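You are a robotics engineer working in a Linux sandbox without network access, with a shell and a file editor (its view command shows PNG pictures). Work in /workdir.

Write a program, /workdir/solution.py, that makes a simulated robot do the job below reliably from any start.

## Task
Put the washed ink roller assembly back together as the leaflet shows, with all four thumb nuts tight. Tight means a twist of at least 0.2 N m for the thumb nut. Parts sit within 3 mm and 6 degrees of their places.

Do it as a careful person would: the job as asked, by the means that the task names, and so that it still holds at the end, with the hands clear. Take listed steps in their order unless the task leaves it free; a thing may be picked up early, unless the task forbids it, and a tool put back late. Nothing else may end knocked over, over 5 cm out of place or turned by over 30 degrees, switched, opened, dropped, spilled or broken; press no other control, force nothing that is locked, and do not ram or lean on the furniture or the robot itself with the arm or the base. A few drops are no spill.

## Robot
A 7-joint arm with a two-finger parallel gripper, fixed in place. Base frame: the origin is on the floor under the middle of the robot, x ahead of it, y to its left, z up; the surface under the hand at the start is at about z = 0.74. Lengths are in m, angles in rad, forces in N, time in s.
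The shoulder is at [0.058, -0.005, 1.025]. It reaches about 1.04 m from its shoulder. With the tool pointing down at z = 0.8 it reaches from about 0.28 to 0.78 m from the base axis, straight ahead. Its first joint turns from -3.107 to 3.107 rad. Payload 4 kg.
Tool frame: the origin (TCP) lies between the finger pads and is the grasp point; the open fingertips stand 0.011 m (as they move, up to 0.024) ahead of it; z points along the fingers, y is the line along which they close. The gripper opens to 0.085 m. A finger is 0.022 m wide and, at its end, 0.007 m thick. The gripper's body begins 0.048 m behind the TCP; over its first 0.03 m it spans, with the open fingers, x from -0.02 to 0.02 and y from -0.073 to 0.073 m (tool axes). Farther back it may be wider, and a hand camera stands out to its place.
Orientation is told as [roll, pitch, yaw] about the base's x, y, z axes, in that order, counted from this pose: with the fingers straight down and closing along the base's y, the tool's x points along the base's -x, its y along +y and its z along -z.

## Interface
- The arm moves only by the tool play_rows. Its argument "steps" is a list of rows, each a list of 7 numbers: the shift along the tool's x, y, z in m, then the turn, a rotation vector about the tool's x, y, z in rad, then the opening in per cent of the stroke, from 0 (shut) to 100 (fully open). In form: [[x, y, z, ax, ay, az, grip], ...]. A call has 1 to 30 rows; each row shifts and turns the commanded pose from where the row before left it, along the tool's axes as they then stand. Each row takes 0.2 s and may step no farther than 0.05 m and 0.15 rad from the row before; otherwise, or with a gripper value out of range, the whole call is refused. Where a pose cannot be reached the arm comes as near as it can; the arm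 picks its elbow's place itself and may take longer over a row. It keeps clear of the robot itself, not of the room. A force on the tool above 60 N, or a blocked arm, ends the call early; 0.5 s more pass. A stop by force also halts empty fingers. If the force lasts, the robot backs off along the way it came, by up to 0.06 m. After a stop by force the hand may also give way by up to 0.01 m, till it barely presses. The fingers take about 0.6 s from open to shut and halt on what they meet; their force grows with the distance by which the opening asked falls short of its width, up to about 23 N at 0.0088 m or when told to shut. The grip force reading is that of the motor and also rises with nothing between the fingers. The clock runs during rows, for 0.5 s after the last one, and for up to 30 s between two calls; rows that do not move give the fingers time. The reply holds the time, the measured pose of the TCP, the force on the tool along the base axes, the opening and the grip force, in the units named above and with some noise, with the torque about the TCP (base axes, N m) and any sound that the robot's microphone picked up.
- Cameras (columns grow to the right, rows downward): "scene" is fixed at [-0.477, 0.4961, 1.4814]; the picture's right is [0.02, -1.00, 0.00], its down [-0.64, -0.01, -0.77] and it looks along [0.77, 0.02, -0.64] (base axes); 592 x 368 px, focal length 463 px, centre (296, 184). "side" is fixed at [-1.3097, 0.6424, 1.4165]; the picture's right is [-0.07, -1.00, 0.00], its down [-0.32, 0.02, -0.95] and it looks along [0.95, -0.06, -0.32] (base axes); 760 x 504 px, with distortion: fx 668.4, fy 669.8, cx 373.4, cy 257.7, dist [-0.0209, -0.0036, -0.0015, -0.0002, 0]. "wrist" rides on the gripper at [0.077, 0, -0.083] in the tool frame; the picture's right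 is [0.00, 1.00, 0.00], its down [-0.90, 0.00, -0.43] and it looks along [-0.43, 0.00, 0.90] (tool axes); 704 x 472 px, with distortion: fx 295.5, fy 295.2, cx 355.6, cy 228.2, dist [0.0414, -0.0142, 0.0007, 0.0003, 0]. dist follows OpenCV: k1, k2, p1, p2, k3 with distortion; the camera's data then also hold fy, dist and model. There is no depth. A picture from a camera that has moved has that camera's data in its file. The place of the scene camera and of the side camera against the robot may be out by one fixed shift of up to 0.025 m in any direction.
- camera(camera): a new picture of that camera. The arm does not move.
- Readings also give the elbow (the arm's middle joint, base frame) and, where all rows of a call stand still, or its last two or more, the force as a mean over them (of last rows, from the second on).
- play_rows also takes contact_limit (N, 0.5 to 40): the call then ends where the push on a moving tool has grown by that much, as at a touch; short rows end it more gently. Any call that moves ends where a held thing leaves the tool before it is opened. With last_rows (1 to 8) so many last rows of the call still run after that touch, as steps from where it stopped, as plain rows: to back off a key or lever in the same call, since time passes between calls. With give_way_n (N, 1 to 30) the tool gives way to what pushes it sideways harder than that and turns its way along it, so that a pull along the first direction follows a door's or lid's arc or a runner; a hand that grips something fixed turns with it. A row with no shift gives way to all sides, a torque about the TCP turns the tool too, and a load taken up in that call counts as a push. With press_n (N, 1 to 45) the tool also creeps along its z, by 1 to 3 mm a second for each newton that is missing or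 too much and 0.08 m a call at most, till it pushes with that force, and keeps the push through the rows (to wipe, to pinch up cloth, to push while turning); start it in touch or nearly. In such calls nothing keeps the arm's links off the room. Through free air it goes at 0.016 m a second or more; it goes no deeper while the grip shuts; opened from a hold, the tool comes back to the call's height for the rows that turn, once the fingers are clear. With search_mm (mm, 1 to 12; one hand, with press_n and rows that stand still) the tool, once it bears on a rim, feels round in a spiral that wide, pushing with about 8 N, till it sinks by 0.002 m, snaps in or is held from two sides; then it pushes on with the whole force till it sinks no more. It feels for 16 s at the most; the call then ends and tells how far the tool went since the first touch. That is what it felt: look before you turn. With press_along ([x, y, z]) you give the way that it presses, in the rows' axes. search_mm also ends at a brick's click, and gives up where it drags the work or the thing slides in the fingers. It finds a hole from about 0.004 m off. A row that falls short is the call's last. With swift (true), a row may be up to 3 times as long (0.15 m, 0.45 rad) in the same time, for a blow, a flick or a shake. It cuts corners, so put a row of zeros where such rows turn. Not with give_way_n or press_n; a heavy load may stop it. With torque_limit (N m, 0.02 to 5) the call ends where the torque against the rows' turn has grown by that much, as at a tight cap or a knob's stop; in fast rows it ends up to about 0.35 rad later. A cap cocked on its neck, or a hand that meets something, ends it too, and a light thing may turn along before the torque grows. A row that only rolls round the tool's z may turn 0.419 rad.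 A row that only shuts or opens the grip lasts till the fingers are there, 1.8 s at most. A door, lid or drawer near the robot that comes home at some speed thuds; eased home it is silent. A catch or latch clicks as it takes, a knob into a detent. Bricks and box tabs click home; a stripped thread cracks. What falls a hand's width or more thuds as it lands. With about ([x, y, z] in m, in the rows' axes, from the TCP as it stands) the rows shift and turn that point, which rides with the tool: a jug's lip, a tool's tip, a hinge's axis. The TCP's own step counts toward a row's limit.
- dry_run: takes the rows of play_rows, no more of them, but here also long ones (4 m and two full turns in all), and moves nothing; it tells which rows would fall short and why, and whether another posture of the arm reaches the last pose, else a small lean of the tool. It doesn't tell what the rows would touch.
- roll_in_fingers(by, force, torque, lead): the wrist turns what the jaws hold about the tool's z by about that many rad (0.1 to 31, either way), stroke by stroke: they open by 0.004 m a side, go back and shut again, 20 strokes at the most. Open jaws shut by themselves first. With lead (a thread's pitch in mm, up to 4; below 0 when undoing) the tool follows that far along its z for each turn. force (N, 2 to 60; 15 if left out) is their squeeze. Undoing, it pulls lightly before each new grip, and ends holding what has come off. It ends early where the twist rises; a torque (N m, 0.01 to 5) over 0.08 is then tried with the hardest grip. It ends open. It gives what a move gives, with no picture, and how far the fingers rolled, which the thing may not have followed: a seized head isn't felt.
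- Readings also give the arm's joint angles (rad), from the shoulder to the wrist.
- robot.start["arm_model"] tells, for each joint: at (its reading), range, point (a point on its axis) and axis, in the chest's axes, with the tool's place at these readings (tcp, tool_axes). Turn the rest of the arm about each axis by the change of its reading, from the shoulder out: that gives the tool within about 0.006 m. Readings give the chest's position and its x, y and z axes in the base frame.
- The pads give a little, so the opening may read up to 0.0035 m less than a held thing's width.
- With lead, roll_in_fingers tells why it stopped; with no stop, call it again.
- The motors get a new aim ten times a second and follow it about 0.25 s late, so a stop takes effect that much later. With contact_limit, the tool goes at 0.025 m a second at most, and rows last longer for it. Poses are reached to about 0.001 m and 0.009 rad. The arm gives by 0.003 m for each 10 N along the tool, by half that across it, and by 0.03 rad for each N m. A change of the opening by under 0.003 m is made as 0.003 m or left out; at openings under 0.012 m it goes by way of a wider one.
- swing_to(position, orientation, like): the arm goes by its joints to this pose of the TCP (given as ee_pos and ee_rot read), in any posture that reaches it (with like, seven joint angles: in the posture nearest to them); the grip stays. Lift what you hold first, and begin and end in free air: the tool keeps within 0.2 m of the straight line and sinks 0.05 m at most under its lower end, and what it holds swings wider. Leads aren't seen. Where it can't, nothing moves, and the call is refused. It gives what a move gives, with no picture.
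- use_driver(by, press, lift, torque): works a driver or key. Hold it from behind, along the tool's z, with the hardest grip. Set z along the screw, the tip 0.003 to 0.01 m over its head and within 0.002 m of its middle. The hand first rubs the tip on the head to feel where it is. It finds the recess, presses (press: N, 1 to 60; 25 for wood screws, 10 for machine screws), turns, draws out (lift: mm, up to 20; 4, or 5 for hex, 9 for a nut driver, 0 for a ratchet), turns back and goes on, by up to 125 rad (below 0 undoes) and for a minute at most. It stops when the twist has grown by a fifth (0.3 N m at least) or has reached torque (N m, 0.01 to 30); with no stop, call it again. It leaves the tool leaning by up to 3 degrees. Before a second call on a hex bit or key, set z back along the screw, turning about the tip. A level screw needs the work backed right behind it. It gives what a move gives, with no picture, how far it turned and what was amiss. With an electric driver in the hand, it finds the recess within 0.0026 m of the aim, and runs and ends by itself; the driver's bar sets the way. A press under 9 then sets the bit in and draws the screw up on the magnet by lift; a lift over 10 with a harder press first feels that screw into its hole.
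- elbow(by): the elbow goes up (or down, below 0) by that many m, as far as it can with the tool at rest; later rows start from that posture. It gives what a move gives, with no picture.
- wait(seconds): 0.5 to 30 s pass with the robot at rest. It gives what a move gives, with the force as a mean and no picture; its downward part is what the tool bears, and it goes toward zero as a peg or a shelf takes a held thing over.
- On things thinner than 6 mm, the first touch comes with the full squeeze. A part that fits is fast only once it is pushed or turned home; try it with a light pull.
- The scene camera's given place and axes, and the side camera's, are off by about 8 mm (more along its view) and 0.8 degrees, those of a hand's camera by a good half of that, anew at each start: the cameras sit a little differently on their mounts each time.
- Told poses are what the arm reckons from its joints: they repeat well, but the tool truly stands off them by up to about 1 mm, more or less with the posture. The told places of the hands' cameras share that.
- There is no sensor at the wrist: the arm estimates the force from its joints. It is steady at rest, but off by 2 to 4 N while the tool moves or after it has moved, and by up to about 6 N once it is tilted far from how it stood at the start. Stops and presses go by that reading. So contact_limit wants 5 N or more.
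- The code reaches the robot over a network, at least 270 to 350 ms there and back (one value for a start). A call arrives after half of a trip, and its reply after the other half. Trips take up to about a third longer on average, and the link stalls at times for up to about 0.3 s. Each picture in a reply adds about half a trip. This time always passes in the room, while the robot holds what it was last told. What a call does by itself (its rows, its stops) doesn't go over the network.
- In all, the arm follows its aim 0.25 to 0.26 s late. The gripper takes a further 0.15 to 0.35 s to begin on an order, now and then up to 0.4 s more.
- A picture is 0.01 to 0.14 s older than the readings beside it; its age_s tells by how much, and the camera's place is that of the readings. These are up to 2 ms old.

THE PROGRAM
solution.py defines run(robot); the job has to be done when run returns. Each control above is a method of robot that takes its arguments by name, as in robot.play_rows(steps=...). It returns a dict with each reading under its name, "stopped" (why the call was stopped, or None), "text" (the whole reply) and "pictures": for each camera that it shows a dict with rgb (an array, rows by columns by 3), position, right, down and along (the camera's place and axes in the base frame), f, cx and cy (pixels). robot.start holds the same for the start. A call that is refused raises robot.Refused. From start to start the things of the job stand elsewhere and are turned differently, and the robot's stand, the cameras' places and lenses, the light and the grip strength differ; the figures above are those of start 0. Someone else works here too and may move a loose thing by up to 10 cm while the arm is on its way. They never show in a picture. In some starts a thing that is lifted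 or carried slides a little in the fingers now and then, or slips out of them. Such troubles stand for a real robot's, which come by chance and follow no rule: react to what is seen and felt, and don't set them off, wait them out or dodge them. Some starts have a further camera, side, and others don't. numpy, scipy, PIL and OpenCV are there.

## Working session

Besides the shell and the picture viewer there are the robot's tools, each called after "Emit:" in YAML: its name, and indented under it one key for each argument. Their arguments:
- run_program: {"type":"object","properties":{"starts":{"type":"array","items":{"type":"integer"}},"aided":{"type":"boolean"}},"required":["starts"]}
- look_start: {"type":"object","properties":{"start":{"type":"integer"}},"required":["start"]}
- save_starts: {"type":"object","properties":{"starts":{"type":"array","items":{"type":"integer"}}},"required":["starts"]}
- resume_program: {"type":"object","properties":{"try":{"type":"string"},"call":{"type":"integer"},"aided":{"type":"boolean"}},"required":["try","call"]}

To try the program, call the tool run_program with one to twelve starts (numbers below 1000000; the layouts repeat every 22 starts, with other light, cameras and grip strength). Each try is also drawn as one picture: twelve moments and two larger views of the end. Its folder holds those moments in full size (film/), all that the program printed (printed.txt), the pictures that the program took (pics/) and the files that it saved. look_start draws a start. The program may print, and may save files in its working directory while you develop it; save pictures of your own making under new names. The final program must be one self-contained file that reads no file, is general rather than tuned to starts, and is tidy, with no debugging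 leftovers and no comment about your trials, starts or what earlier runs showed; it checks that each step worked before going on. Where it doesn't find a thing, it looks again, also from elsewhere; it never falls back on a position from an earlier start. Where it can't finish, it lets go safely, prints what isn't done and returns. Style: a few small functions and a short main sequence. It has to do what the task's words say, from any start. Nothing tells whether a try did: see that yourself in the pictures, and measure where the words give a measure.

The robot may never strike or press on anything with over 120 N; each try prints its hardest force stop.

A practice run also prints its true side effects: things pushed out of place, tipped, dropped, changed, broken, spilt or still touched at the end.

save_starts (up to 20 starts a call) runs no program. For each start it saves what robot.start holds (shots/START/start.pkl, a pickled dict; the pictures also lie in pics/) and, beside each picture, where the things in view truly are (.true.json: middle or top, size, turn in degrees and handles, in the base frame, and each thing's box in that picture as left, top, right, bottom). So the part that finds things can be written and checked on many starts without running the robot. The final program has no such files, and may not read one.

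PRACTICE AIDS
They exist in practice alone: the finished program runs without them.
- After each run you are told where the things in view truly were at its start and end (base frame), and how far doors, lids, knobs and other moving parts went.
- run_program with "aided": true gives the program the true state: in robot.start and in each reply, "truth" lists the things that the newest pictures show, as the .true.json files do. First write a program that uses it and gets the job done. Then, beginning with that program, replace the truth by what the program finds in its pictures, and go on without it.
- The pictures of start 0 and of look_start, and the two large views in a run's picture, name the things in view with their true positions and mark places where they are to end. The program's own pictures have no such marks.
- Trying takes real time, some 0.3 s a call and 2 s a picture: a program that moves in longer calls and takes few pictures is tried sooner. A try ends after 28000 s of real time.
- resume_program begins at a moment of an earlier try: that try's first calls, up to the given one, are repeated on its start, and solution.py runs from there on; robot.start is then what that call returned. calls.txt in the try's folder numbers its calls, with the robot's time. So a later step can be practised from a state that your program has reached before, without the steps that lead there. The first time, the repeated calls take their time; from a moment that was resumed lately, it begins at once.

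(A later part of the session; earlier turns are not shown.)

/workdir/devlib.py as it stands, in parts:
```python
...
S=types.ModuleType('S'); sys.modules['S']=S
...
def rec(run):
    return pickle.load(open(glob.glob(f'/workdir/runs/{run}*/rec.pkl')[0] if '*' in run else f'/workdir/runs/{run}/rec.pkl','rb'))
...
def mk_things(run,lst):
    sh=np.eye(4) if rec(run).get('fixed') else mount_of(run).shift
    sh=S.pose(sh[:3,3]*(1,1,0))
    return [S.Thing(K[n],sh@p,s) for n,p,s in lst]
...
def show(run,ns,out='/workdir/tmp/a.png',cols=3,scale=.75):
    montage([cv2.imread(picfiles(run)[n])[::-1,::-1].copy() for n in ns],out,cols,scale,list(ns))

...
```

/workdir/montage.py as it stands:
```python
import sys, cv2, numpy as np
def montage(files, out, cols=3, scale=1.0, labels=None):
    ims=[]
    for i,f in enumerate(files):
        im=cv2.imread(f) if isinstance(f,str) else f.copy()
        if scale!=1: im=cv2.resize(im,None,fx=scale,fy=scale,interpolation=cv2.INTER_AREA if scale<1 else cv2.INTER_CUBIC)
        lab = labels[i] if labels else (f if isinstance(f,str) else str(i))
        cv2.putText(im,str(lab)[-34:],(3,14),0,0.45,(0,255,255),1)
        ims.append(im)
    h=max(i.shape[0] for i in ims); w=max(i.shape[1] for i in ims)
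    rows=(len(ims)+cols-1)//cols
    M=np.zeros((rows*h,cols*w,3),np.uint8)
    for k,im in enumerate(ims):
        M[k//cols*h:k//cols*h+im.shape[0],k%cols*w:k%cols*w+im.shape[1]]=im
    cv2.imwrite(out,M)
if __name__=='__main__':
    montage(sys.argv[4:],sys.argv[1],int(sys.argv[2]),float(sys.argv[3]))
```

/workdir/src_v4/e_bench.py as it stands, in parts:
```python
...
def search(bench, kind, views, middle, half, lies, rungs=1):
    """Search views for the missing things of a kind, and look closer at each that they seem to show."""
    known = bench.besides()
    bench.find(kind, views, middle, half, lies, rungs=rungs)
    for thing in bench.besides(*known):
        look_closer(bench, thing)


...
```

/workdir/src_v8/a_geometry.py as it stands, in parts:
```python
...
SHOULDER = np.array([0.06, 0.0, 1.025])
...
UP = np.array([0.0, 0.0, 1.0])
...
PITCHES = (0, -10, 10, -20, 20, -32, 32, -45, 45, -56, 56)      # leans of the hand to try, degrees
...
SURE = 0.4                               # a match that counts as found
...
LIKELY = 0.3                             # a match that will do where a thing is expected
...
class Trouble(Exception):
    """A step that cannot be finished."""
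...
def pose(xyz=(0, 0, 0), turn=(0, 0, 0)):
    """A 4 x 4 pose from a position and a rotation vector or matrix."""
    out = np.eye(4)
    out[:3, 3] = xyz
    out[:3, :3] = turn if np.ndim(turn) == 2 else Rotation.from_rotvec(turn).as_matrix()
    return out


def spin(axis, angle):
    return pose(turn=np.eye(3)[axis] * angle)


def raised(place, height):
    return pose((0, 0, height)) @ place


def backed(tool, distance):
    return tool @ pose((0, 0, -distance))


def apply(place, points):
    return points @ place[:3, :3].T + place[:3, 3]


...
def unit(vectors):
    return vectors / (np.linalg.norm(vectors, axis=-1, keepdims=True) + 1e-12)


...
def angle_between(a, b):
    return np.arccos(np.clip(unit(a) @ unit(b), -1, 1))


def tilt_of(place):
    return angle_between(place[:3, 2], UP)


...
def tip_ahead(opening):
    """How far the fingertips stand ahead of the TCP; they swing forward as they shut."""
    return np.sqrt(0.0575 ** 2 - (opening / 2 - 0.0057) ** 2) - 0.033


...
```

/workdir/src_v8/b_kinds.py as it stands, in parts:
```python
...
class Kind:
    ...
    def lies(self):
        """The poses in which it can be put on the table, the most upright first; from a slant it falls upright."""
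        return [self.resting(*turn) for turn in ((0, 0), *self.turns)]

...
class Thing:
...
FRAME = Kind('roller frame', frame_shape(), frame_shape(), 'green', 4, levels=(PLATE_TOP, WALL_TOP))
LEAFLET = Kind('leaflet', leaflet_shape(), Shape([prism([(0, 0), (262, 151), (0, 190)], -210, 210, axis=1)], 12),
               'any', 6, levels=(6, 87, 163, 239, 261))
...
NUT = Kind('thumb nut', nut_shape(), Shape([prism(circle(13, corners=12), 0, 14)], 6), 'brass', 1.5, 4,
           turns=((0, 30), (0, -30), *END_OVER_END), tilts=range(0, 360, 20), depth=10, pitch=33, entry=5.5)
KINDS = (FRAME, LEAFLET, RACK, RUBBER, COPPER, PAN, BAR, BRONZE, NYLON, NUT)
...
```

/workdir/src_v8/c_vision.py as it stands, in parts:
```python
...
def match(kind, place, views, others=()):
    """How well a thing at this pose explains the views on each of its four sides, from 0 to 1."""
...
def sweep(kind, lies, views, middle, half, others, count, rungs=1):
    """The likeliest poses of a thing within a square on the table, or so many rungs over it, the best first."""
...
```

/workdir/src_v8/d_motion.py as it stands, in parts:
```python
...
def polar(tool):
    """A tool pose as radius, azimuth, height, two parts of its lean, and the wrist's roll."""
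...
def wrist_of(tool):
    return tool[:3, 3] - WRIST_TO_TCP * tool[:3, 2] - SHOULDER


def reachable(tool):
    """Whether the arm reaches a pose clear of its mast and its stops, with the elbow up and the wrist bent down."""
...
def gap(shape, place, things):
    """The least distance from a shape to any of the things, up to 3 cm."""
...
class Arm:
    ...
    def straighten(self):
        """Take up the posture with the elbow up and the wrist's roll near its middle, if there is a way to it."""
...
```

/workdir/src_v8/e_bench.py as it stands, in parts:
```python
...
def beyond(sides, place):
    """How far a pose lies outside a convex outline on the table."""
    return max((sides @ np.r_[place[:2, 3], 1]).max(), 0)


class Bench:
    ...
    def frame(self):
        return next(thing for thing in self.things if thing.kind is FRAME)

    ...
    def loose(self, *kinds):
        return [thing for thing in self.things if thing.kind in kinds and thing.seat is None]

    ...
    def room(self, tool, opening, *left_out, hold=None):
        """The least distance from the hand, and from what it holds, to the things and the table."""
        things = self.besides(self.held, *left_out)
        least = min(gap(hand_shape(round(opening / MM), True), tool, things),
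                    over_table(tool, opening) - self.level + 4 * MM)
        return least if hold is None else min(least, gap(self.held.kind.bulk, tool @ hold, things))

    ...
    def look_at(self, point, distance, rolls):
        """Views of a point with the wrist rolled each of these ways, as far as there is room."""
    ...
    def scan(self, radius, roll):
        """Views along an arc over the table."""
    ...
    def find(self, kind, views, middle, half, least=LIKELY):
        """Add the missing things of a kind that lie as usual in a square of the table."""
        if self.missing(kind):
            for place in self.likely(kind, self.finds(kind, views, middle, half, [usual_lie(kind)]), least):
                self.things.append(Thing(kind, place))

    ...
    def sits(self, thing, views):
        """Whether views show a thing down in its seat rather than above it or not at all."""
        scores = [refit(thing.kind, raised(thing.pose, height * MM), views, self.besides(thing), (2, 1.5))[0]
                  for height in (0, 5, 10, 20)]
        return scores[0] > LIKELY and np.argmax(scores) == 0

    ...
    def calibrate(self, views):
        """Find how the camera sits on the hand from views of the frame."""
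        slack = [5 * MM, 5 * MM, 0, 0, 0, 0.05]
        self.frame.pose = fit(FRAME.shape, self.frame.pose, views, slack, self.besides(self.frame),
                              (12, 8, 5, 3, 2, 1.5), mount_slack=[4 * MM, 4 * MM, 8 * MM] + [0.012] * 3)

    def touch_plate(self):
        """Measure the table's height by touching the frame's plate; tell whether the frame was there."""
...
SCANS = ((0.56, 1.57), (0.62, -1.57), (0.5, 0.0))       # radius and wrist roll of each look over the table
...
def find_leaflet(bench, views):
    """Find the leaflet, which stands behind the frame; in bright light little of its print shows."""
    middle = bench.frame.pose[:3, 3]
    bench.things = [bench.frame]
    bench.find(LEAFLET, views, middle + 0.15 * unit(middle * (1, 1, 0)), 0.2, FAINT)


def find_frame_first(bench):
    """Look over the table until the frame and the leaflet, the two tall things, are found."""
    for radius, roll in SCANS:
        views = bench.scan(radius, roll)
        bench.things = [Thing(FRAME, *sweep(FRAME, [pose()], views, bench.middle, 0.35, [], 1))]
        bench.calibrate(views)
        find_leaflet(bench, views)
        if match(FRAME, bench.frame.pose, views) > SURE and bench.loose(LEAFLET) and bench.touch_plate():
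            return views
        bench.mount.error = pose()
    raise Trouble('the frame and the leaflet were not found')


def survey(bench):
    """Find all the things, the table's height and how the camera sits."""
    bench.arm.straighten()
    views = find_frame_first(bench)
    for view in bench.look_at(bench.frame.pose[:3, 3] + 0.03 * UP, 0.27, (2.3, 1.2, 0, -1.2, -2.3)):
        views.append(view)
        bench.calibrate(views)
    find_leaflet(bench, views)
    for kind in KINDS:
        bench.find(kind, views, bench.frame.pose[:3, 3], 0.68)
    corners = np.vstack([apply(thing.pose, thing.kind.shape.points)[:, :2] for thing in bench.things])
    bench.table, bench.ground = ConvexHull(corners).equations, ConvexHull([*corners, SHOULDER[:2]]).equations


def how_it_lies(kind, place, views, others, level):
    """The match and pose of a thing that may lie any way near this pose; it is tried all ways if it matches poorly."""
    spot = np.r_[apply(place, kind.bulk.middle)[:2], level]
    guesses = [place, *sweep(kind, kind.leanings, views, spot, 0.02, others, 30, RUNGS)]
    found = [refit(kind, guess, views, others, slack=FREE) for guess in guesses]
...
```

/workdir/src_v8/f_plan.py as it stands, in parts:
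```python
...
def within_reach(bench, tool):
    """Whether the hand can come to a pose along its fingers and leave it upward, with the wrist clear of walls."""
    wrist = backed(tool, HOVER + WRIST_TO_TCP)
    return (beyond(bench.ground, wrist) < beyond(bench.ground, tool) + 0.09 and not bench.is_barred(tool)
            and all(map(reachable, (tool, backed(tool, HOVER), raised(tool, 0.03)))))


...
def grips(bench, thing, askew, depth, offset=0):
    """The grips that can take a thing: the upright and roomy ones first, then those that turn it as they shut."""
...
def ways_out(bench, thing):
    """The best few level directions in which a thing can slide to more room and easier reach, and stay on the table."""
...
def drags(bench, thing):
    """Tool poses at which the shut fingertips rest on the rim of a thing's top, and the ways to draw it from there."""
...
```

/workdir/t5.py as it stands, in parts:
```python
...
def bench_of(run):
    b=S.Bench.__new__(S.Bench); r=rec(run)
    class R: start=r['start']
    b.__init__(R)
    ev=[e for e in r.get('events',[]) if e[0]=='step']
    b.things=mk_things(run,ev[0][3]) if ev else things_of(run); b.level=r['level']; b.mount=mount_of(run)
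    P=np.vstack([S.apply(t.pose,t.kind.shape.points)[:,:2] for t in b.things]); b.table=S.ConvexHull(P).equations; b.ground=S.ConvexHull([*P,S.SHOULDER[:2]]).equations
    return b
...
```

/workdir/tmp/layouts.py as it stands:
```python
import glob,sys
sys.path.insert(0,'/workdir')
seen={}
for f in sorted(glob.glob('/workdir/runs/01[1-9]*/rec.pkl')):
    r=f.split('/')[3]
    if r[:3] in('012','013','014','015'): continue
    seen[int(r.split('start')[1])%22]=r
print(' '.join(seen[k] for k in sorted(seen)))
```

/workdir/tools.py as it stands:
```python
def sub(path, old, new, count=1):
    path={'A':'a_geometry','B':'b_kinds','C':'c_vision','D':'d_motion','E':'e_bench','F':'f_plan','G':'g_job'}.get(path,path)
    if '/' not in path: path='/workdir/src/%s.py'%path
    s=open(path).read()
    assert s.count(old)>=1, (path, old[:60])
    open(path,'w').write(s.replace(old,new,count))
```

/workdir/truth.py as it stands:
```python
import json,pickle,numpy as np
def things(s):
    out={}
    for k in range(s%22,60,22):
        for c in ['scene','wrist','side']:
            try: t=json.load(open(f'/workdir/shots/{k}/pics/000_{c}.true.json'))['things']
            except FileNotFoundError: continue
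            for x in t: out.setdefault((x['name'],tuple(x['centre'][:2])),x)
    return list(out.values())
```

```bash
cd /workdir; awk '/^[0-9]/{n=$1} /Trouble in|# closer|# finds|== set_down|== dragged|== fit_part|== find_near/{print n": "$0}' runs/027_start215/trace.txt | cut -c1-230 | head -70
```

```text
59:    # == fit_part drip pan 
72:    # == fit_part bronze bearing 
84:    # == fit_part bronze bearing 
96:    # == fit_part bronze bearing 
108:    # == fit_part bronze bearing 
121:    # == fit_part nylon bearing 
133:    # == fit_part nylon bearing 
146:    # == fit_part rubber roller 
158:    # == fit_part rubber roller 
170:    # == fit_part copper roller 
182:    # == fit_part keeper bar 
194:    # == fit_part keeper bar 
206:    # finds keeper bar 5 [(0.43, [0.328, 0.433, 0.749], 90), (0.32, [0.332, 0.43, 0.75], 50)] cpu 8
218:    # finds keeper bar 5 [(0.75, [0.284, 0.725, 0.745], 0), (0.75, [0.284, 0.725, 0.745], 0)] cpu 9
227:    # closer keeper bar (0.2830 0.7261 0.7399 y123.5) tilt 0  cpu 6
240:    # == fit_part thumb nut 
349:    # == fit_part thumb nut 
457:    # == fit_part thumb nut 
469:    # finds thumb nut 7 [(0.0, [0.55, 0.057, 0.753], 90), (0.0, [0.352, 0.472, 0.753], 90)] cpu 11
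481:    # finds thumb nut 7 [(0.78, [0.121, 0.784, 0.747], 0), (0.78, [0.121, 0.784, 0.747], 0)] cpu 11
490:    # closer thumb nut (0.7886 0.1673 0.7396 y-47.8) tilt 0  cpu 3
495:    # !! Trouble in pick the thumb nut slipped out of the fingers
496:    # == find_near thumb nut 
504:    # finds thumb nut 6 [(0.76, [0.789, 0.167, 0.747], 0), (0.44, [0.788, 0.167, 0.75], 30)] cpu 1
513:    # closer thumb nut (0.7898 0.1671 0.7400 y-70.6) tilt 0  cpu 2
622:    # == fit_part thumb nut 
634:    # finds thumb nut 7 [(0.08, [0.69, 0.195, 0.75], 30), (0.0, [0.642, 0.398, 0.753], 90)] cpu 11
646:    # finds thumb nut 7 [(0.77, [0.121, 0.784, 0.747], 0), (0.77, [0.121, 0.784, 0.747], 0)] cpu 10
658:    # finds thumb nut 7 [(0.72, [0.121, 0.785, 0.747], 0), (0.72, [0.121, 0.785, 0.747], 0)] cpu 11
658:    # == find_near thumb nut 
666:    # finds thumb nut 6 [(0.32, [0.414, 0.331, 0.753], 90), (0.27, [0.415, 0.332, 0.753], 90)] cpu 2
666:    # finds thumb nut 1 [(0.65, [0.38, 0.475, 0.835], 3), (0.64, [0.322, 0.379, 0.835], 2)] cpu 1
666:    # finds thumb nut 6 [(0.65, [0.38, 0.475, 0.835], 3), (0.64, [0.322, 0.379, 0.835], 2)] cpu 2
666:    # finds thumb nut 22 [(0.65, [0.38, 0.475, 0.835], 3), (0.64, [0.322, 0.379, 0.835], 2)] cpu 4
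675:    # closer: gone (0.3164 0.3899 0.8412 y123.7) 
684:    # closer: gone (0.3764 0.4720 0.8478 y-140.6) 
696:    # finds thumb nut 7 [(0.0, [0.55, 0.057, 0.753], 90), (0.0, [0.353, 0.472, 0.753], 90)] cpu 13
708:    # finds thumb nut 7 [(0.76, [0.121, 0.784, 0.747], 0), (0.76, [0.121, 0.784, 0.747], 0)] cpu 12
720:    # finds thumb nut 7 [(0.74, [0.121, 0.784, 0.747], 0), (0.74, [0.121, 0.784, 0.747], 0)] cpu 11
720:    # == find_near thumb nut 
728:    # finds thumb nut 6 [(0.28, [0.417, 0.329, 0.753], 90), (0.24, [0.415, 0.332, 0.753], 90)] cpu 2
728:    # finds thumb nut 1 [(0.61, [0.322, 0.378, 0.835], 3), (0.55, [0.379, 0.475, 0.834], 5)] cpu 1
728:    # finds thumb nut 6 [(0.61, [0.322, 0.378, 0.835], 3), (0.55, [0.379, 0.475, 0.834], 5)] cpu 2
728:    # finds thumb nut 22 [(0.61, [0.322, 0.378, 0.835], 3), (0.55, [0.379, 0.475, 0.834], 5)] cpu 4
737:    # closer: gone (0.3157 0.3898 0.8403 y142.8) 
749:    # finds thumb nut 7 [(0.09, [0.687, 0.193, 0.751], 30), (0.09, [0.687, 0.192, 0.751], 30)] cpu 12
761:    # finds thumb nut 7 [(0.76, [0.121, 0.784, 0.747], 0), (0.76, [0.121, 0.784, 0.747], 0)] cpu 11
773:    # finds thumb nut 7 [(0.72, [0.121, 0.784, 0.747], 0), (0.72, [0.121, 0.784, 0.747], 0)] cpu 11
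773:    # == find_near thumb nut 
781:    # finds thumb nut 6 [(0.31, [0.416, 0.33, 0.753], 90), (0.27, [0.416, 0.329, 0.753], 90)] cpu 2
781:    # finds thumb nut 1 [(0.69, [0.379, 0.475, 0.834], 3), (0.56, [0.322, 0.379, 0.835], 8)] cpu 1
781:    # finds thumb nut 6 [(0.69, [0.379, 0.475, 0.834], 3), (0.56, [0.322, 0.379, 0.835], 8)] cpu 2
781:    # finds thumb nut 22 [(0.69, [0.379, 0.475, 0.834], 3), (0.56, [0.379, 0.475, 0.834], 9)] cpu 4
790:    # closer: gone (0.3826 0.4763 0.8473 y-141.7) 
802:    # finds thumb nut 7 [(0.14, [0.699, 0.18, 0.747], 0), (0.14, [0.699, 0.18, 0.747], 0)] cpu 12
814:    # finds thumb nut 7 [(0.75, [0.121, 0.784, 0.747], 0), (0.75, [0.121, 0.784, 0.747], 0)] cpu 11
826:    # finds thumb nut 7 [(0.72, [0.121, 0.784, 0.747], 0), (0.72, [0.121, 0.784, 0.747], 0)] cpu 12
826:    # == find_near thumb nut 
834:    # finds thumb nut 6 [(0.26, [0.414, 0.33, 0.753], 90), (0.26, [0.416, 0.331, 0.753], 90)] cpu 2
834:    # finds thumb nut 1 [(0.64, [0.379, 0.475, 0.834], 4), (0.59, [0.322, 0.379, 0.836], 7)] cpu 1
834:    # finds thumb nut 6 [(0.64, [0.379, 0.475, 0.834], 4), (0.59, [0.322, 0.379, 0.836], 7)] cpu 2
834:    # finds thumb nut 22 [(0.64, [0.379, 0.475, 0.834], 4), (0.59, [0.322, 0.379, 0.836], 7)] cpu 4
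843:    # closer: gone (0.3156 0.3887 0.8461 y-51.4) 
852:    # closer: gone (0.3762 0.4717 0.8473 y-140.1) 
861:    # closer: gone (0.4392 0.3001 0.8374 y-100.1) 
873:    # finds thumb nut 7 [(0.1, [0.689, 0.195, 0.751], 30), (0.08, [0.687, 0.192, 0.751], 30)] cpu 14
885:    # finds thumb nut 7 [(0.77, [0.121, 0.784, 0.747], 0), (0.77, [0.121, 0.784, 0.747], 0)] cpu 13
897:    # finds thumb nut 7 [(0.71, [0.121, 0.785, 0.747], 0), (0.71, [0.121, 0.785, 0.747], 0)] cpu 13
897:    # == find_near thumb nut 
905:    # finds thumb nut 6 [(0.25, [0.415, 0.333, 0.753], 90), (0.2, [0.425, 0.33, 0.752], 30)] cpu 2
```

```bash
cd /workdir; awk '/^[0-9]/{n=$1} /Trouble in|# closer|# finds|== set_down|== dragged|== fit_part|== find_near/{print n": "$0}' runs/027_start217/trace.txt | cut -c1-230 | tail -50 | head -36
```

```text
27:    # == fit_part drip pan 
41:    # == fit_part bronze bearing 
54:    # == fit_part bronze bearing 
67:    # == fit_part bronze bearing 
79:    # == fit_part bronze bearing 
91:    # == fit_part nylon bearing 
103:    # == fit_part nylon bearing 
117:    # == fit_part rubber roller 
129:    # == fit_part rubber roller 
141:    # == fit_part copper roller 
153:    # == fit_part keeper bar 
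165:    # == fit_part keeper bar 
177:    # == fit_part thumb nut 
286:    # == fit_part thumb nut 
394:    # == fit_part thumb nut 
503:    # == fit_part thumb nut 
508:    # == set_down 
509:    # !! Trouble in set_down the thumb nut slipped out of the fingers
509:    # == find_near thumb nut 
517:    # finds thumb nut 6 [(0.65, [0.367, 0.803, 0.747], 180), (0.39, [0.366, 0.803, 0.747], 0)] cpu 1
520:    # closer thumb nut (0.3679 0.8040 0.7534 y-134.3) tilt 180  cpu 1
521:    # == find_near thumb nut 
529:    # finds thumb nut 6 [(0.65, [0.367, 0.804, 0.747], 180), (0.44, [0.366, 0.803, 0.747], 0)] cpu 1
532:    # closer thumb nut (0.3687 0.8048 0.7527 y157.6) tilt 180  cpu 1
533:    # == find_near thumb nut 
541:    # finds thumb nut 6 [(0.64, [0.367, 0.804, 0.747], 180), (0.45, [0.365, 0.802, 0.747], 0)] cpu 1
544:    # closer thumb nut (0.3685 0.8047 0.7528 y154.1) tilt 180  cpu 1
545:    # == find_near thumb nut 
553:    # finds thumb nut 6 [(0.66, [0.367, 0.803, 0.747], 180), (0.43, [0.362, 0.802, 0.752], 30)] cpu 1
556:    # closer thumb nut (0.3681 0.8046 0.7531 y155.2) tilt 180  cpu 1
557:    # == find_near thumb nut 
565:    # finds thumb nut 6 [(0.68, [0.367, 0.803, 0.747], 180), (0.45, [0.366, 0.803, 0.747], 0)] cpu 1
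568:    # closer thumb nut (0.3677 0.8041 0.7535 y-127.7) tilt 180  cpu 1
569:    # == find_near thumb nut 
577:    # finds thumb nut 6 [(0.66, [0.367, 0.803, 0.747], 180), (0.45, [0.366, 0.803, 0.747], 0)] cpu 1
580:    # closer thumb nut (0.3686 0.8046 0.7523 y156.2) tilt 180  cpu 1
```

```bash
cd /workdir; cat t5.py; sed -n 1,60p t29.py; awk '/^50[3-9] |^51[0-9] |^520 /,0' runs/027_start217/trace.txt | head -40 | cut -c1-220
```

```text
from devlib import *
def bench_of(run):
    b=S.Bench.__new__(S.Bench); r=rec(run)
    class R: start=r['start']
    b.__init__(R)
    ev=[e for e in r.get('events',[]) if e[0]=='step']
    b.things=mk_things(run,ev[0][3]) if ev else things_of(run); b.level=r['level']; b.mount=mount_of(run)
    P=np.vstack([S.apply(t.pose,t.kind.shape.points)[:,:2] for t in b.things]); b.table=S.ConvexHull(P).equations; b.ground=S.ConvexHull([*P,S.SHOULDER[:2]]).equations
    return b
class Done(Exception): pass
def fake(b,log):
    def pick(bench,t,g): b._g=(t,g); log.append('%s:%.0f'%(t.kind.name[:3],np.degrees(S.lean_of(g.tool))))
    def set_down(bench,place=None):
        t,g=b._g; log.append('[r%.2f->r%.2f tilt%.0f lean%.0f]'%(S.polar(t.pose)[0],S.polar(place)[0],np.degrees(S.tilt_of(place)),np.degrees(S.lean_of(place@S.inv(g.hold))))); t.pose=place if S.tilt_of(place)>1 or t.kind in S.ROLLERS else S.pose((*place[:2,3],b.level),(0,0,np.radians(yaw(place))))
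    def drag(bench,things):
        for t in things:
            for tool,way in S.drags(bench,t):
                log.append('drag:%.0f'%np.degrees(S.lean_of(tool))); p=S.pose(S.DRAG*way)@t.pose; low=S.apply(p,t.kind.bulk.points)[:,2].min()-b.level
                t.pose=S.raised(p,-low) if b.is_free(t.kind,S.raised(p,-low),0,t) else p; bench.barred.append(tool); return True
        return False
    S.drag=drag
    S.pick,S.set_down,S.look_for=pick,set_down,lambda *a:None
def plan_all(b):
    log=[]; fake(b,log)
    for kind,seat in S.STEPS:
        try:
            if not b.loose(kind): log.append('MISSING '+kind.name); continue
            S.take(b,kind,seat); t,g=b._g; p=S.seating(b,t,seat,g.hold)
            if p[2,3]>seat[2,3]+1e-6: log[-1]+='/h%.0f'%((p[2,3]-seat[2,3])*1000)
            t.seat=seat.copy(); b.place_frame(b.frame.pose)
            if kind is S.NUT:
                st=S.stroke_round(b,t); log[-1]+='/s%d@%.0f'%(len(st),np.degrees(S.lean_of(st[0]))); t.seat=S.raised(seat,-.006); b.place_frame(b.frame.pose)
        except S.Trouble as e:
            log.append('FAIL(%s)'%e)
            if b.loose(kind): b.loose(kind)[0].seat=seat; b.place_frame(b.frame.pose)
    print(' '.join(log))
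if __name__=='__main__':
    for run in sys.argv[1:]:
        t=time.time(); print(run,end=' '); plan_all(bench_of(run)); print('   t %.1f'%(time.time()-t))
# random fallen parts on the plate, in the pan and beside frame / leaflet / rack: can they be fetched?
from t5 import *
import subprocess
L=subprocess.run(['python','tmp/layouts.py'],capture_output=True,text=True).stdout.split()
L=[r for r in L if r not in('011_start50','018_start7')]
def make(seed):
    rng=np.random.default_rng(seed); run=L[rng.integers(len(L))]; b=bench_of(run); step=int(rng.integers(16)); kind,seat=S.STEPS[step]
    for k,s in S.STEPS[:step]:
        t=min(b.loose(k),key=lambda t:S.apart(t.pose,b.frame.pose)); t.seat=S.raised(s,-.006) if k is S.NUT else s.copy()
    b.place_frame(b.frame.pose); t=b.loose(kind)[0]; b.things=[x for x in b.things if x is t or x.kind is not kind or x.seat is not None]
    lies=[l for l in kind.lies if np.abs(l[2,:3]).max()>.99]
    where=['plate','frame','frame','leaflet'][rng.integers(4)] if kind not in(*S.ROLLERS,S.PAN) else ['frame','leaflet'][rng.integers(2)]
    for _ in range(3000):
        lie=lies[rng.integers(len(lies))]
        if kind is S.PAN and S.tilt_of(lie)>1: continue
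        if kind is S.NUT and abs(lie[2,2])<.5: continue
        if where=='plate':
            p=b.frame.pose@S.pose((rng.uniform(-.066,.066),rng.uniform(-.07,.07),.0155),(0,0,rng.uniform(0,6.3)))@lie
            if b.is_free(kind,p,0.0005,t): break
        else:
            p=S.pose(np.r_[b.frame.pose[:2,3]+rng.uniform(-.25,.25,2),b.level],(0,0,rng.uniform(0,6.3)))@lie
            o=b.frame if where=='frame' else b.loose(S.LEAFLET)[0]
            if b.is_free(kind,p,0.0,t) and S.gap(kind.bulk,p,[o])<.02 and S.beyond(b.ground,p)<.02: break
    else: return None
    t.pose=p
    return run,b,t,seat,where,step
if __name__=='__main__':
  for seed in map(int,sys.argv[2:]) if sys.argv[1]=='only' else range(int(sys.argv[1]),int(sys.argv[2])):
    m=make(seed)
    if m is None: continue
    run,b,t,seat,where,step=m; log=[]; fake(b,log); t0=time.time(); p=t.pose; q=S.inv(b.frame.pose)@p
    try: S.take(b,t.kind,seat); res='ok'
    except S.Trouble as e: res='FAIL '+str(e)[-22:]
    print(seed,run[9:],step,t.kind.name[:3],where,'tilt%.0f'%np.degrees(S.tilt_of(p)),(S.apply(q,t.kind.bulk.middle)*1000).round().astype(int),'r%.2f'%S.polar(p)[0],res,' '.join(log)[:110],'t%.0f'%(time.time()-t0),flush=True)
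503 camera {'camera': 'wrist'}
   # frame (0.3908 0.4595 0.7402 y63.6) d(0.9 -0.2 0.0)mm (0.0 -0.0 0.0)deg match 0.51 
   # sits True [0.61 0.18 0.24 0.09]
   # checked thumb nut 
   # == fit_part thumb nut 
   # == pick thumb nut(0.3205 0.7864 0.7402 y-40.3) lean 45
504 play_rows 14  t1330 [0.2679 0.7683 0.8138] F [-1.0, 0.6, 1.0] Mz 0.1 op 36.0 q3,7 0.45 -1.46 elb 1.14  
505 camera {'camera': 'wrist'}
   # see thumb nut (0.3208 0.7864 0.7402 y-40.5) d(0.3 0.1 -0.0)mm (-0.0 -0.0 -0.2)deg match 0.60
506 play_rows 7 {'contact_limit': 7} t1335 [0.3137 0.7827 0.7681] F [-1.3, -1.0, 0.2] Mz 0.31 op 36.0 q3,7 0.44 -1.42 elb 1.08  
   # feel short -0.8 d(0.3 1.1 1.5)mm (-0.3 0.0 0.1)deg
507 play_rows 1  t1336 [0.3133 0.7825 0.7691] F [-1.9, -0.9, 0.6] Mz 0.16 op 24.0 q3,7 0.44 -1.42 elb 1.09  ['mean force: [-1.7, -0.8, 0.37]']
508 play_rows 4  t1338 [0.3127 0.783  0.7989] F [-1.8, 1.8, 1.4] Mz -0.07 op 24.0 q3,7 0.43 -1.39 elb 1.10  
   # == set_down 
509 play_rows 13  t1340 [0.3125 0.7813 0.8813] F [-1.2, -0.4, -0.2] Mz 0.22 op 0.0 q3,7 0.41 -1.30 elb 1.15 stopped in row 5: the held thing left the tool; the commanded pose is now the measured one 
   # !! Trouble in set_down the thumb nut slipped out of the fingers
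   # == find_near thumb nut 
510 play_rows 30  t1347 [0.2602 0.7171 0.8904] F [-0.1, 0.7, 1.1] Mz 0.2 op 85.2 q3,7 -0.52 1.87 elb 1.26  
511 camera {'camera': 'wrist'}
512 play_rows 12  t1351 [0.2841 0.7674 0.9096] F [0.8, 0.5, -0.5] Mz 0.23 op 85.2 q3,7 -0.28 0.64 elb 1.20  
513 camera {'camera': 'wrist'}
514 play_rows 13  t1355 [0.3479 0.7444 0.9391] F [-2.5, 1.1, 1.2] Mz 0.22 op 85.2 q3,7 -0.13 -0.72 elb 1.21  
515 camera {'camera': 'wrist'}
516 play_rows 12  t1359 [0.3285 0.6955 0.8906] F [-1.2, 0.9, 0.3] Mz 0.05 op 85.2 q3,7 0.12 -2.08 elb 1.27  
517 camera {'camera': 'wrist'}
   # finds thumb nut 6 [(0.65, [0.367, 0.803, 0.747], 180), (0.39, [0.366, 0.803, 0.747], 0)] cpu 1
   # == look_closer thumb nut 
518 play_rows 30  t1368 [0.2601 0.5438 0.8828] F [-1.2, 1.5, -1.5] Mz 0.04 op 85.2 q3,7 -0.65 0.16 elb 1.35  
519 play_rows 22  t1373 [0.3302 0.7575 0.8619] F [-1.2, 0.2, -0.5] Mz 0.14 op 85.2 q3,7 -0.91 1.93 elb 1.16  
520 camera {'camera': 'wrist'}
   # closer thumb nut (0.3679 0.8040 0.7534 y-134.3) tilt 180  cpu 1
521 play_rows 2  t1376 [0.3297 0.7573 0.8772] F [0.8, 0.5, -1.8] Mz 0.31 op 85.2 q3,7 -0.91 1.94 elb 1.16  
   # == find_near thumb nut 
522 play_rows 3  t1378 [0.3066 0.7406 0.8909] F [-2.2, 0.9, -1.0] Mz 0.19 op 85.2 q3,7 -0.94 1.83 elb 1.19  
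523 camera {'camera': 'wrist'}
524 play_rows 14  t1382 [0.3088 0.7595 0.9298] F [-1.8, -0.1, -0.6] Mz 0.16 op 85.2 q3,7 -0.74 0.30 elb 1.24  
525 camera {'camera': 'wrist'}
526 play_rows 13  t1386 [0.3818 0.7318 0.9307] F [-1.0, 1.1, 0.4] Mz 0.13 op 85.2 q3,7 -0.53 -0.95 elb 1.26  
527 camera {'camera': 'wrist'}
528 play_rows 14  t1391 [0.3753 0.6966 0.9126] F [-1.4, 1.6, 0.0] Mz 0.18 op 85.2 q3,7 -0.27 -2.23 elb 1.25  
```

```bash
cd /workdir; python -c "
from devlib import *
show('027_start217',[505,511,513,515,517,519],cols=3,scale=.7)
" 2>&1 | tail -3; grep -n "camera" runs/027_start217/trace.txt | awk -F: '{print $2}' | awk '$1>500 && $1<525' | head -20
```

```text
    montage([cv2.imread(picfiles(run)[n])[::-1,::-1].copy() for n in ns],out,cols,scale,list(ns))
                        ~~~~~~~~~~~~~^^^
KeyError: 519
503 camera {'camera'
505 camera {'camera'
511 camera {'camera'
513 camera {'camera'
515 camera {'camera'
517 camera {'camera'
520 camera {'camera'
523 camera {'camera'
```

```bash
cd /workdir; python -c "
from devlib import *
show('027_start217',[505,511,513,515,517,520],cols=3,scale=.7)
" 2>&1 | tail -3
```

```text
(no output)
```

View /workdir/tmp/a.png

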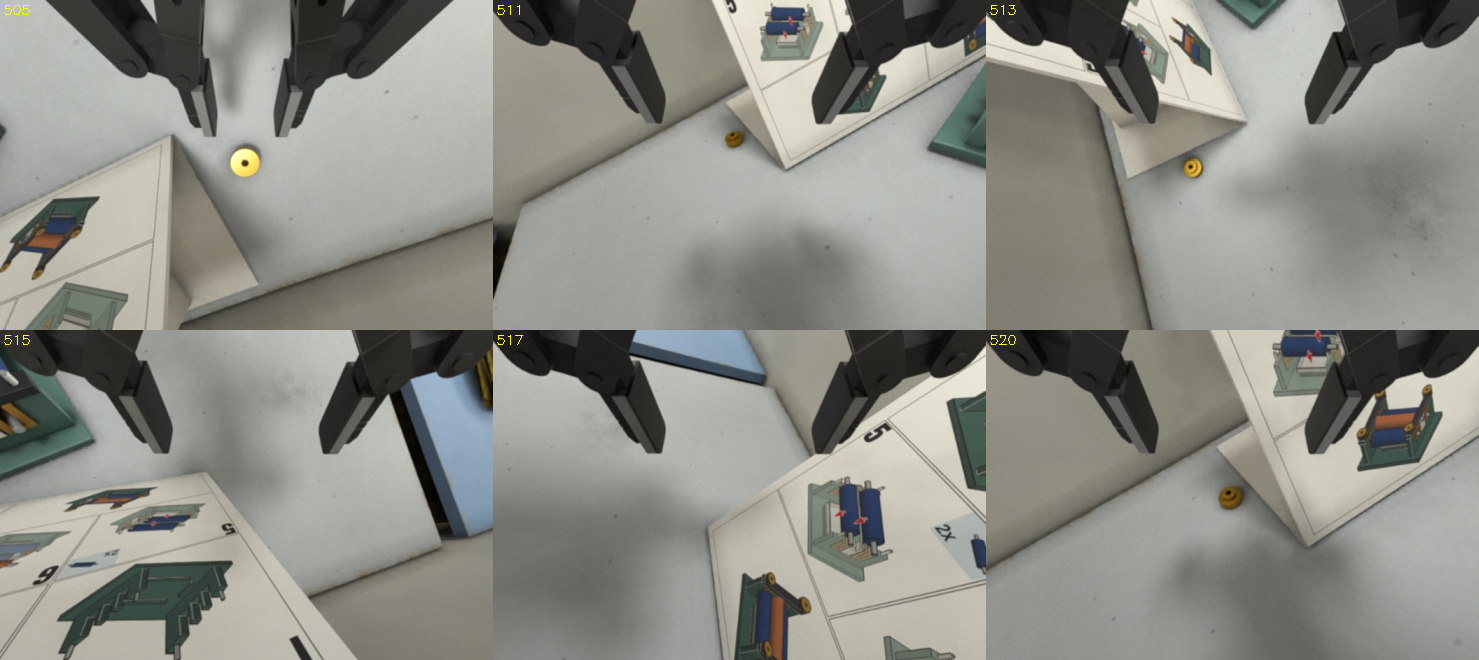

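```bash
cd /workdir; cat > t43.py <<'E'
from t5 import *
run='027_start217'
b=bench_of(run); r=rec(run)
ev=[e for e in r['events'] if e[0]=='step' and e[1]>=520]
b.things=mk_things(run,ev[0][3])
p=S.pose((0.3682,0.8043,b.level))@S.NUT.lies[-1]
t=S.Thing(S.NUT,p); b.things.append(t)
print('tilt',S.tilt_of(p),'gap leaflet',S.gap(S.NUT.bulk,p,b.loose(S.LEAFLET)),'beyond',S.beyond(b.table,p),S.beyond(b.ground,p))
print('ways',S.ways_out(b,t))
print('drags',len(list(S.drags(b,t))))
for d,o in ((30,0),(9,0),(5,0)): print('grips',d,len(list(S.grips(b,t,.75,d,o))))
import itertools
for pitch in S.PITCHES[5:]:
    for yaw in range(0,360,15):
        tool=S.pose((*p[:2,3],b.level+.014),(0,0,yaw*S.DEG))@S.pose(turn=S.FINGERS_DOWN)@S.spin(1,pitch*S.DEG)@S.pose((np.sign(pitch)*S.PAD,0,-S.tip_ahead(0)))
        re=[S.reachable(x) for x in (tool,S.backed(tool,S.HOVER),S.raised(tool,.03))]
        if any(re): print(pitch,yaw,re,S.within_reach(b,tool),[round(b.room(S.backed(tool,k),0,t)*1000) for k in (0,.03,S.HOVER)])
E
python t43.py
```

```text
tilt 3.1415906535008946 gap leaflet 0.01539368117473175 beyond 0 0
ways [array([-0.8660254, -0.5      ,  0.       ]), array([-0.96592583, -0.25881905,  0.        ]), array([-1.0000000e+00,  1.2246468e-16,  0.0000000e+00]), array([-0.96592583,  0.25881905,  0.        ]), array([-0.8660254,  0.5      ,  0.       ]), array([-0.70710678, -0.70710678,  0.        ])]
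drags 0
grips 30 0
grips 9 0
grips 5 0
32 210 [False, np.True_, False] False [-18, -7, 8]
32 225 [np.True_, np.True_, np.True_] True [-24, -13, 5]
32 240 [np.True_, np.True_, np.True_] True [-33, -19, -2]
32 255 [np.True_, np.True_, np.True_] True [-43, -28, -10]
32 270 [np.True_, np.True_, np.True_] True [-51, -39, -21]
32 285 [False, np.True_, False] False [-49, -52, -32]
45 210 [np.True_, np.True_, np.True_] True [-11, 3, 23]
45 225 [np.False_, np.False_, np.True_] False [-19, -7, 14]
45 285 [np.True_, np.True_, np.True_] True [-60, -52, -30]
45 300 [False, np.True_, False] False [-63, -52, -52]
56 195 [False, np.True_, False] False [6, 22, 30]
56 300 [False, np.True_, np.True_] False [-63, -59, -58]
```

```bash
cd /workdir; cat >> t43.py <<'E'
print('fine')
for pitch in (45,48,52,56,60,64,68,-45,-52,-60,-68):
    for yaw in range(0,360,5):
        tool=S.pose((*p[:2,3],b.level+.014),(0,0,yaw*S.DEG))@S.pose(turn=S.FINGERS_DOWN)@S.spin(1,pitch*S.DEG)@S.pose((np.sign(pitch)*S.PAD,0,-S.tip_ahead(0)))
        w=S.wrist_of(tool)
        rm=[round(b.room(S.backed(tool,k),0,t)*1000) for k in (0,.03,S.HOVER)]
        if np.linalg.norm(w)<.735 and min(rm)>-4:
            span,radius=np.linalg.norm(w),np.hypot(*w[:2])
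            slope=np.arctan2(w[2],radius)-np.arccos(min(1,(S.FOREARM**2+span**2-S.UPPER_ARM**2)/(2*S.FOREARM*span)))
            fa,un=(np.r_[S.unit(w[:2])*np.cos(a),np.sin(a)] for a in (slope,slope-np.pi/2))
            print(pitch,yaw,S.reachable(tool),'span %.3f under %.2f bend %.2f roll %.2f'%(span,un@tool[:3,2],S.angle_between(fa,tool[:3,2]),S.polar(tool)[5]),rm)
E
python t43.py | sed -n '/fine/,$p'
```

```text
fine
48 200 False span 0.728 under 0.58 bend 1.08 roll -0.87 [-1, 13, 30]
52 200 True span 0.722 under 0.49 bend 1.04 roll -0.87 [1, 15, 30]
56 200 True span 0.718 under 0.40 bend 1.03 roll -0.87 [2, 18, 30]
56 205 True span 0.697 under 0.30 bend 0.89 roll -0.78 [-3, 12, 30]
60 200 True span 0.715 under 0.32 bend 1.03 roll -0.87 [3, 20, 30]
60 205 False span 0.693 under 0.22 bend 0.90 roll -0.78 [-1, 14, 30]
64 200 False span 0.713 under 0.25 bend 1.05 roll -0.87 [5, 19, 30]
64 205 False span 0.690 under 0.14 bend 0.93 roll -0.78 [0, 15, 30]
68 200 False span 0.713 under 0.18 bend 1.07 roll -0.87 [-3, 8, 21]
68 205 False span 0.689 under 0.06 bend 0.97 roll -0.78 [-3, 8, 21]
```

```bash
cd /workdir; for d in runs/02[0-7]_*; do [ -f $d/trace.txt ] || continue; n=$(awk '/== fit_part/{exit} /# find leaflet/{c++} END{print c}' $d/trace.txt); f=$(awk '/== fit_part/{exit} /# frame/{printf "%s ", $NF}' $d/trace.txt); echo "$(basename $d) $n $f"; done | awk '$2!=2 || $3<0.45' 
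```

```text
021_start46 2 0 
021_start52 4 0 0 0 
021_start54 2 0 
021_start56 2 0 
021_start58 2 0 
021_start60 2 0 
021_start61 2 0 
021_start62 3 0 0 
021_start63 2 0 
021_start65 2 0 
022_start46 2 0 
022_start52 3 0 0 
023_start52 4 0 0 0 
023_start56 2 0 
023_start60 2 0 
023_start63 2 0 
027_start214 4 0.11 0.12 0.66 
027_start215 4 0.19 0.11 0.42 
027_start229 4 0.09 0.09 0.57 
027_start232 3 0.10 0.10 
```

```bash
cd /workdir; for d in runs/0[12]*_*; do [ -f $d/trace.txt ] || continue; python - "$d" <<'E'
import sys,re
d=sys.argv[1]; L=[l for l in open(d+'/trace.txt')]
pos=[];n=0
for l in L:
    if l[0].isdigit(): n=int(l.split()[0])
    m=re.search(r'# (frame|cal) \(([-\d.]+) ([-\d.]+)',l)
    if m: pos.append((n,float(m[2]),float(m[3])))
j=[(b[0],round(((a[1]-b[1])**2+(a[2]-b[2])**2)**.5*1000)) for a,b in zip(pos,pos[1:]) if ((a[1]-b[1])**2+(a[2]-b[2])**2)**.5>.016]
if j: print(d,j)
E
done
```

```text
runs/011_start64 [(59, 44)]
```

```bash
cd /workdir; python - <<'E'
from tools import sub
sub('E','''def find_frame_first(bench):
    """Look over the table until the frame and the leaflet, the two tall things, are found."""
    for radius, roll in SCANS:
        views = bench.scan(radius, roll)
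        bench.things = [Thing(FRAME, *sweep(FRAME, [pose()], views, bench.middle, 0.35, [], 1))]
        bench.calibrate(views)
        find_leaflet(bench, views)
        if match(FRAME, bench.frame.pose, views) > SURE and bench.loose(LEAFLET) and bench.touch_plate():
            return views
        bench.mount.error = pose()
    raise Trouble('the frame and the leaflet were not found')


def survey(bench):
    """Find all the things, the table's height and how the camera sits."""
    bench.arm.straighten()
    views = find_frame_first(bench)
    for view in bench.look_at(bench.frame.pose[:3, 3] + 0.03 * UP, 0.27, (2.3, 1.2, 0, -1.2, -2.3)):
        views.append(view)
        bench.calibrate(views)
    find_leaflet(bench, views)
    for kind in KINDS:
        bench.find(kind, views, bench.frame.pose[:3, 3], 0.68)
    corners = np.vstack([apply(thing.pose, thing.kind.shape.points)[:, :2] for thing in bench.things])
    bench.table, bench.ground = ConvexHull(corners).equations, ConvexHull([*corners, SHOULDER[:2]]).equations
''','''def find_frame_first(bench):
    """Find the frame and the leaflet, the two tall things, and by the frame the camera's seat and the table's height."""
    for radius, roll in SCANS + SCANS[:1]:
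        views, bench.mount.error = bench.scan(radius, roll), pose()
        bench.things = [Thing(FRAME, *sweep(FRAME, [pose()], views, bench.middle, 0.35, [], 1))]
        bench.calibrate(views)
        find_leaflet(bench, views)
        if match(FRAME, bench.frame.pose, views) > LIKELY and bench.loose(LEAFLET):
            rolls = sorted((2.3, 1.2, 0, -1.2, -2.3), key=lambda other: abs(other - roll))
            for view in bench.look_at(bench.frame.pose[:3, 3] + 0.03 * UP, 0.27, rolls):
                views.append(view)
                bench.calibrate(views)
            if match(FRAME, bench.frame.pose, views) > SURE and bench.touch_plate():
                bench.calibrate(views)
                return views
    raise Trouble('the frame and the leaflet were not found')


def survey(bench):
    """Find all the things, from further sides if some do not show."""
    bench.arm.straighten()
    views = find_frame_first(bench)
    find_leaflet(bench, views)
    for kind in KINDS:
        bench.find(kind, views, bench.frame.pose[:3, 3], 0.68)
    for radius, roll in SCANS[:2]:
        views = bench.scan(radius, roll) if any(map(bench.missing, KINDS)) else []
        for kind in KINDS:
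            bench.find(kind, views, bench.frame.pose[:3, 3], 0.68, SURE)
    bench.widen(bench.things)
''')
E
grep -n "table\b\|\.ground" src/*.py | grep -v '"""' 
```

```text
src/a_geometry.py:33:CLEAR = 0.112                            # height over the table that clears the frame wherever it stands
src/b_kinds.py:11:    cell: float                 # grid of the search over the table, mm
src/d_motion.py:40:def over_table(tool, opening):
src/e_bench.py:34:        self.table = None       # the sides of the part of the table that is known
src/e_bench.py:35:        self.ground = np.zeros((1, 3))      # the same with the robot, between which there are no walls
src/e_bench.py:73:                    over_table(tool, opening) - self.level + 4 * MM)
src/e_bench.py:175:            if (self.missing(kind) and score > least and beyond(self.ground, place) < 0.15
src/e_bench.py:265:SCANS = ((0.56, 1.57), (0.62, -1.57), (0.5, 0.0))       # radius and wrist roll of each look over the table
src/f_plan.py:48:    return (beyond(bench.ground, wrist) < beyond(bench.ground, tool) + 0.09 and not bench.is_barred(tool)
src/f_plan.py:99:    return [lie for lie in kind.lies if over_table(lie @ inv(hold), width_of(kind, hold) + PLAY) > MM]
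src/f_plan.py:132:    spots = np.array([spot for spot in spots if (bench.table @ np.r_[spot[:2], 1]).max() < 0.01 - 0.7 * reach])
src/f_plan.py:156:        if beyond(bench.table, end) <= max(beyond(bench.table, thing.pose), 0.02) and all(
```

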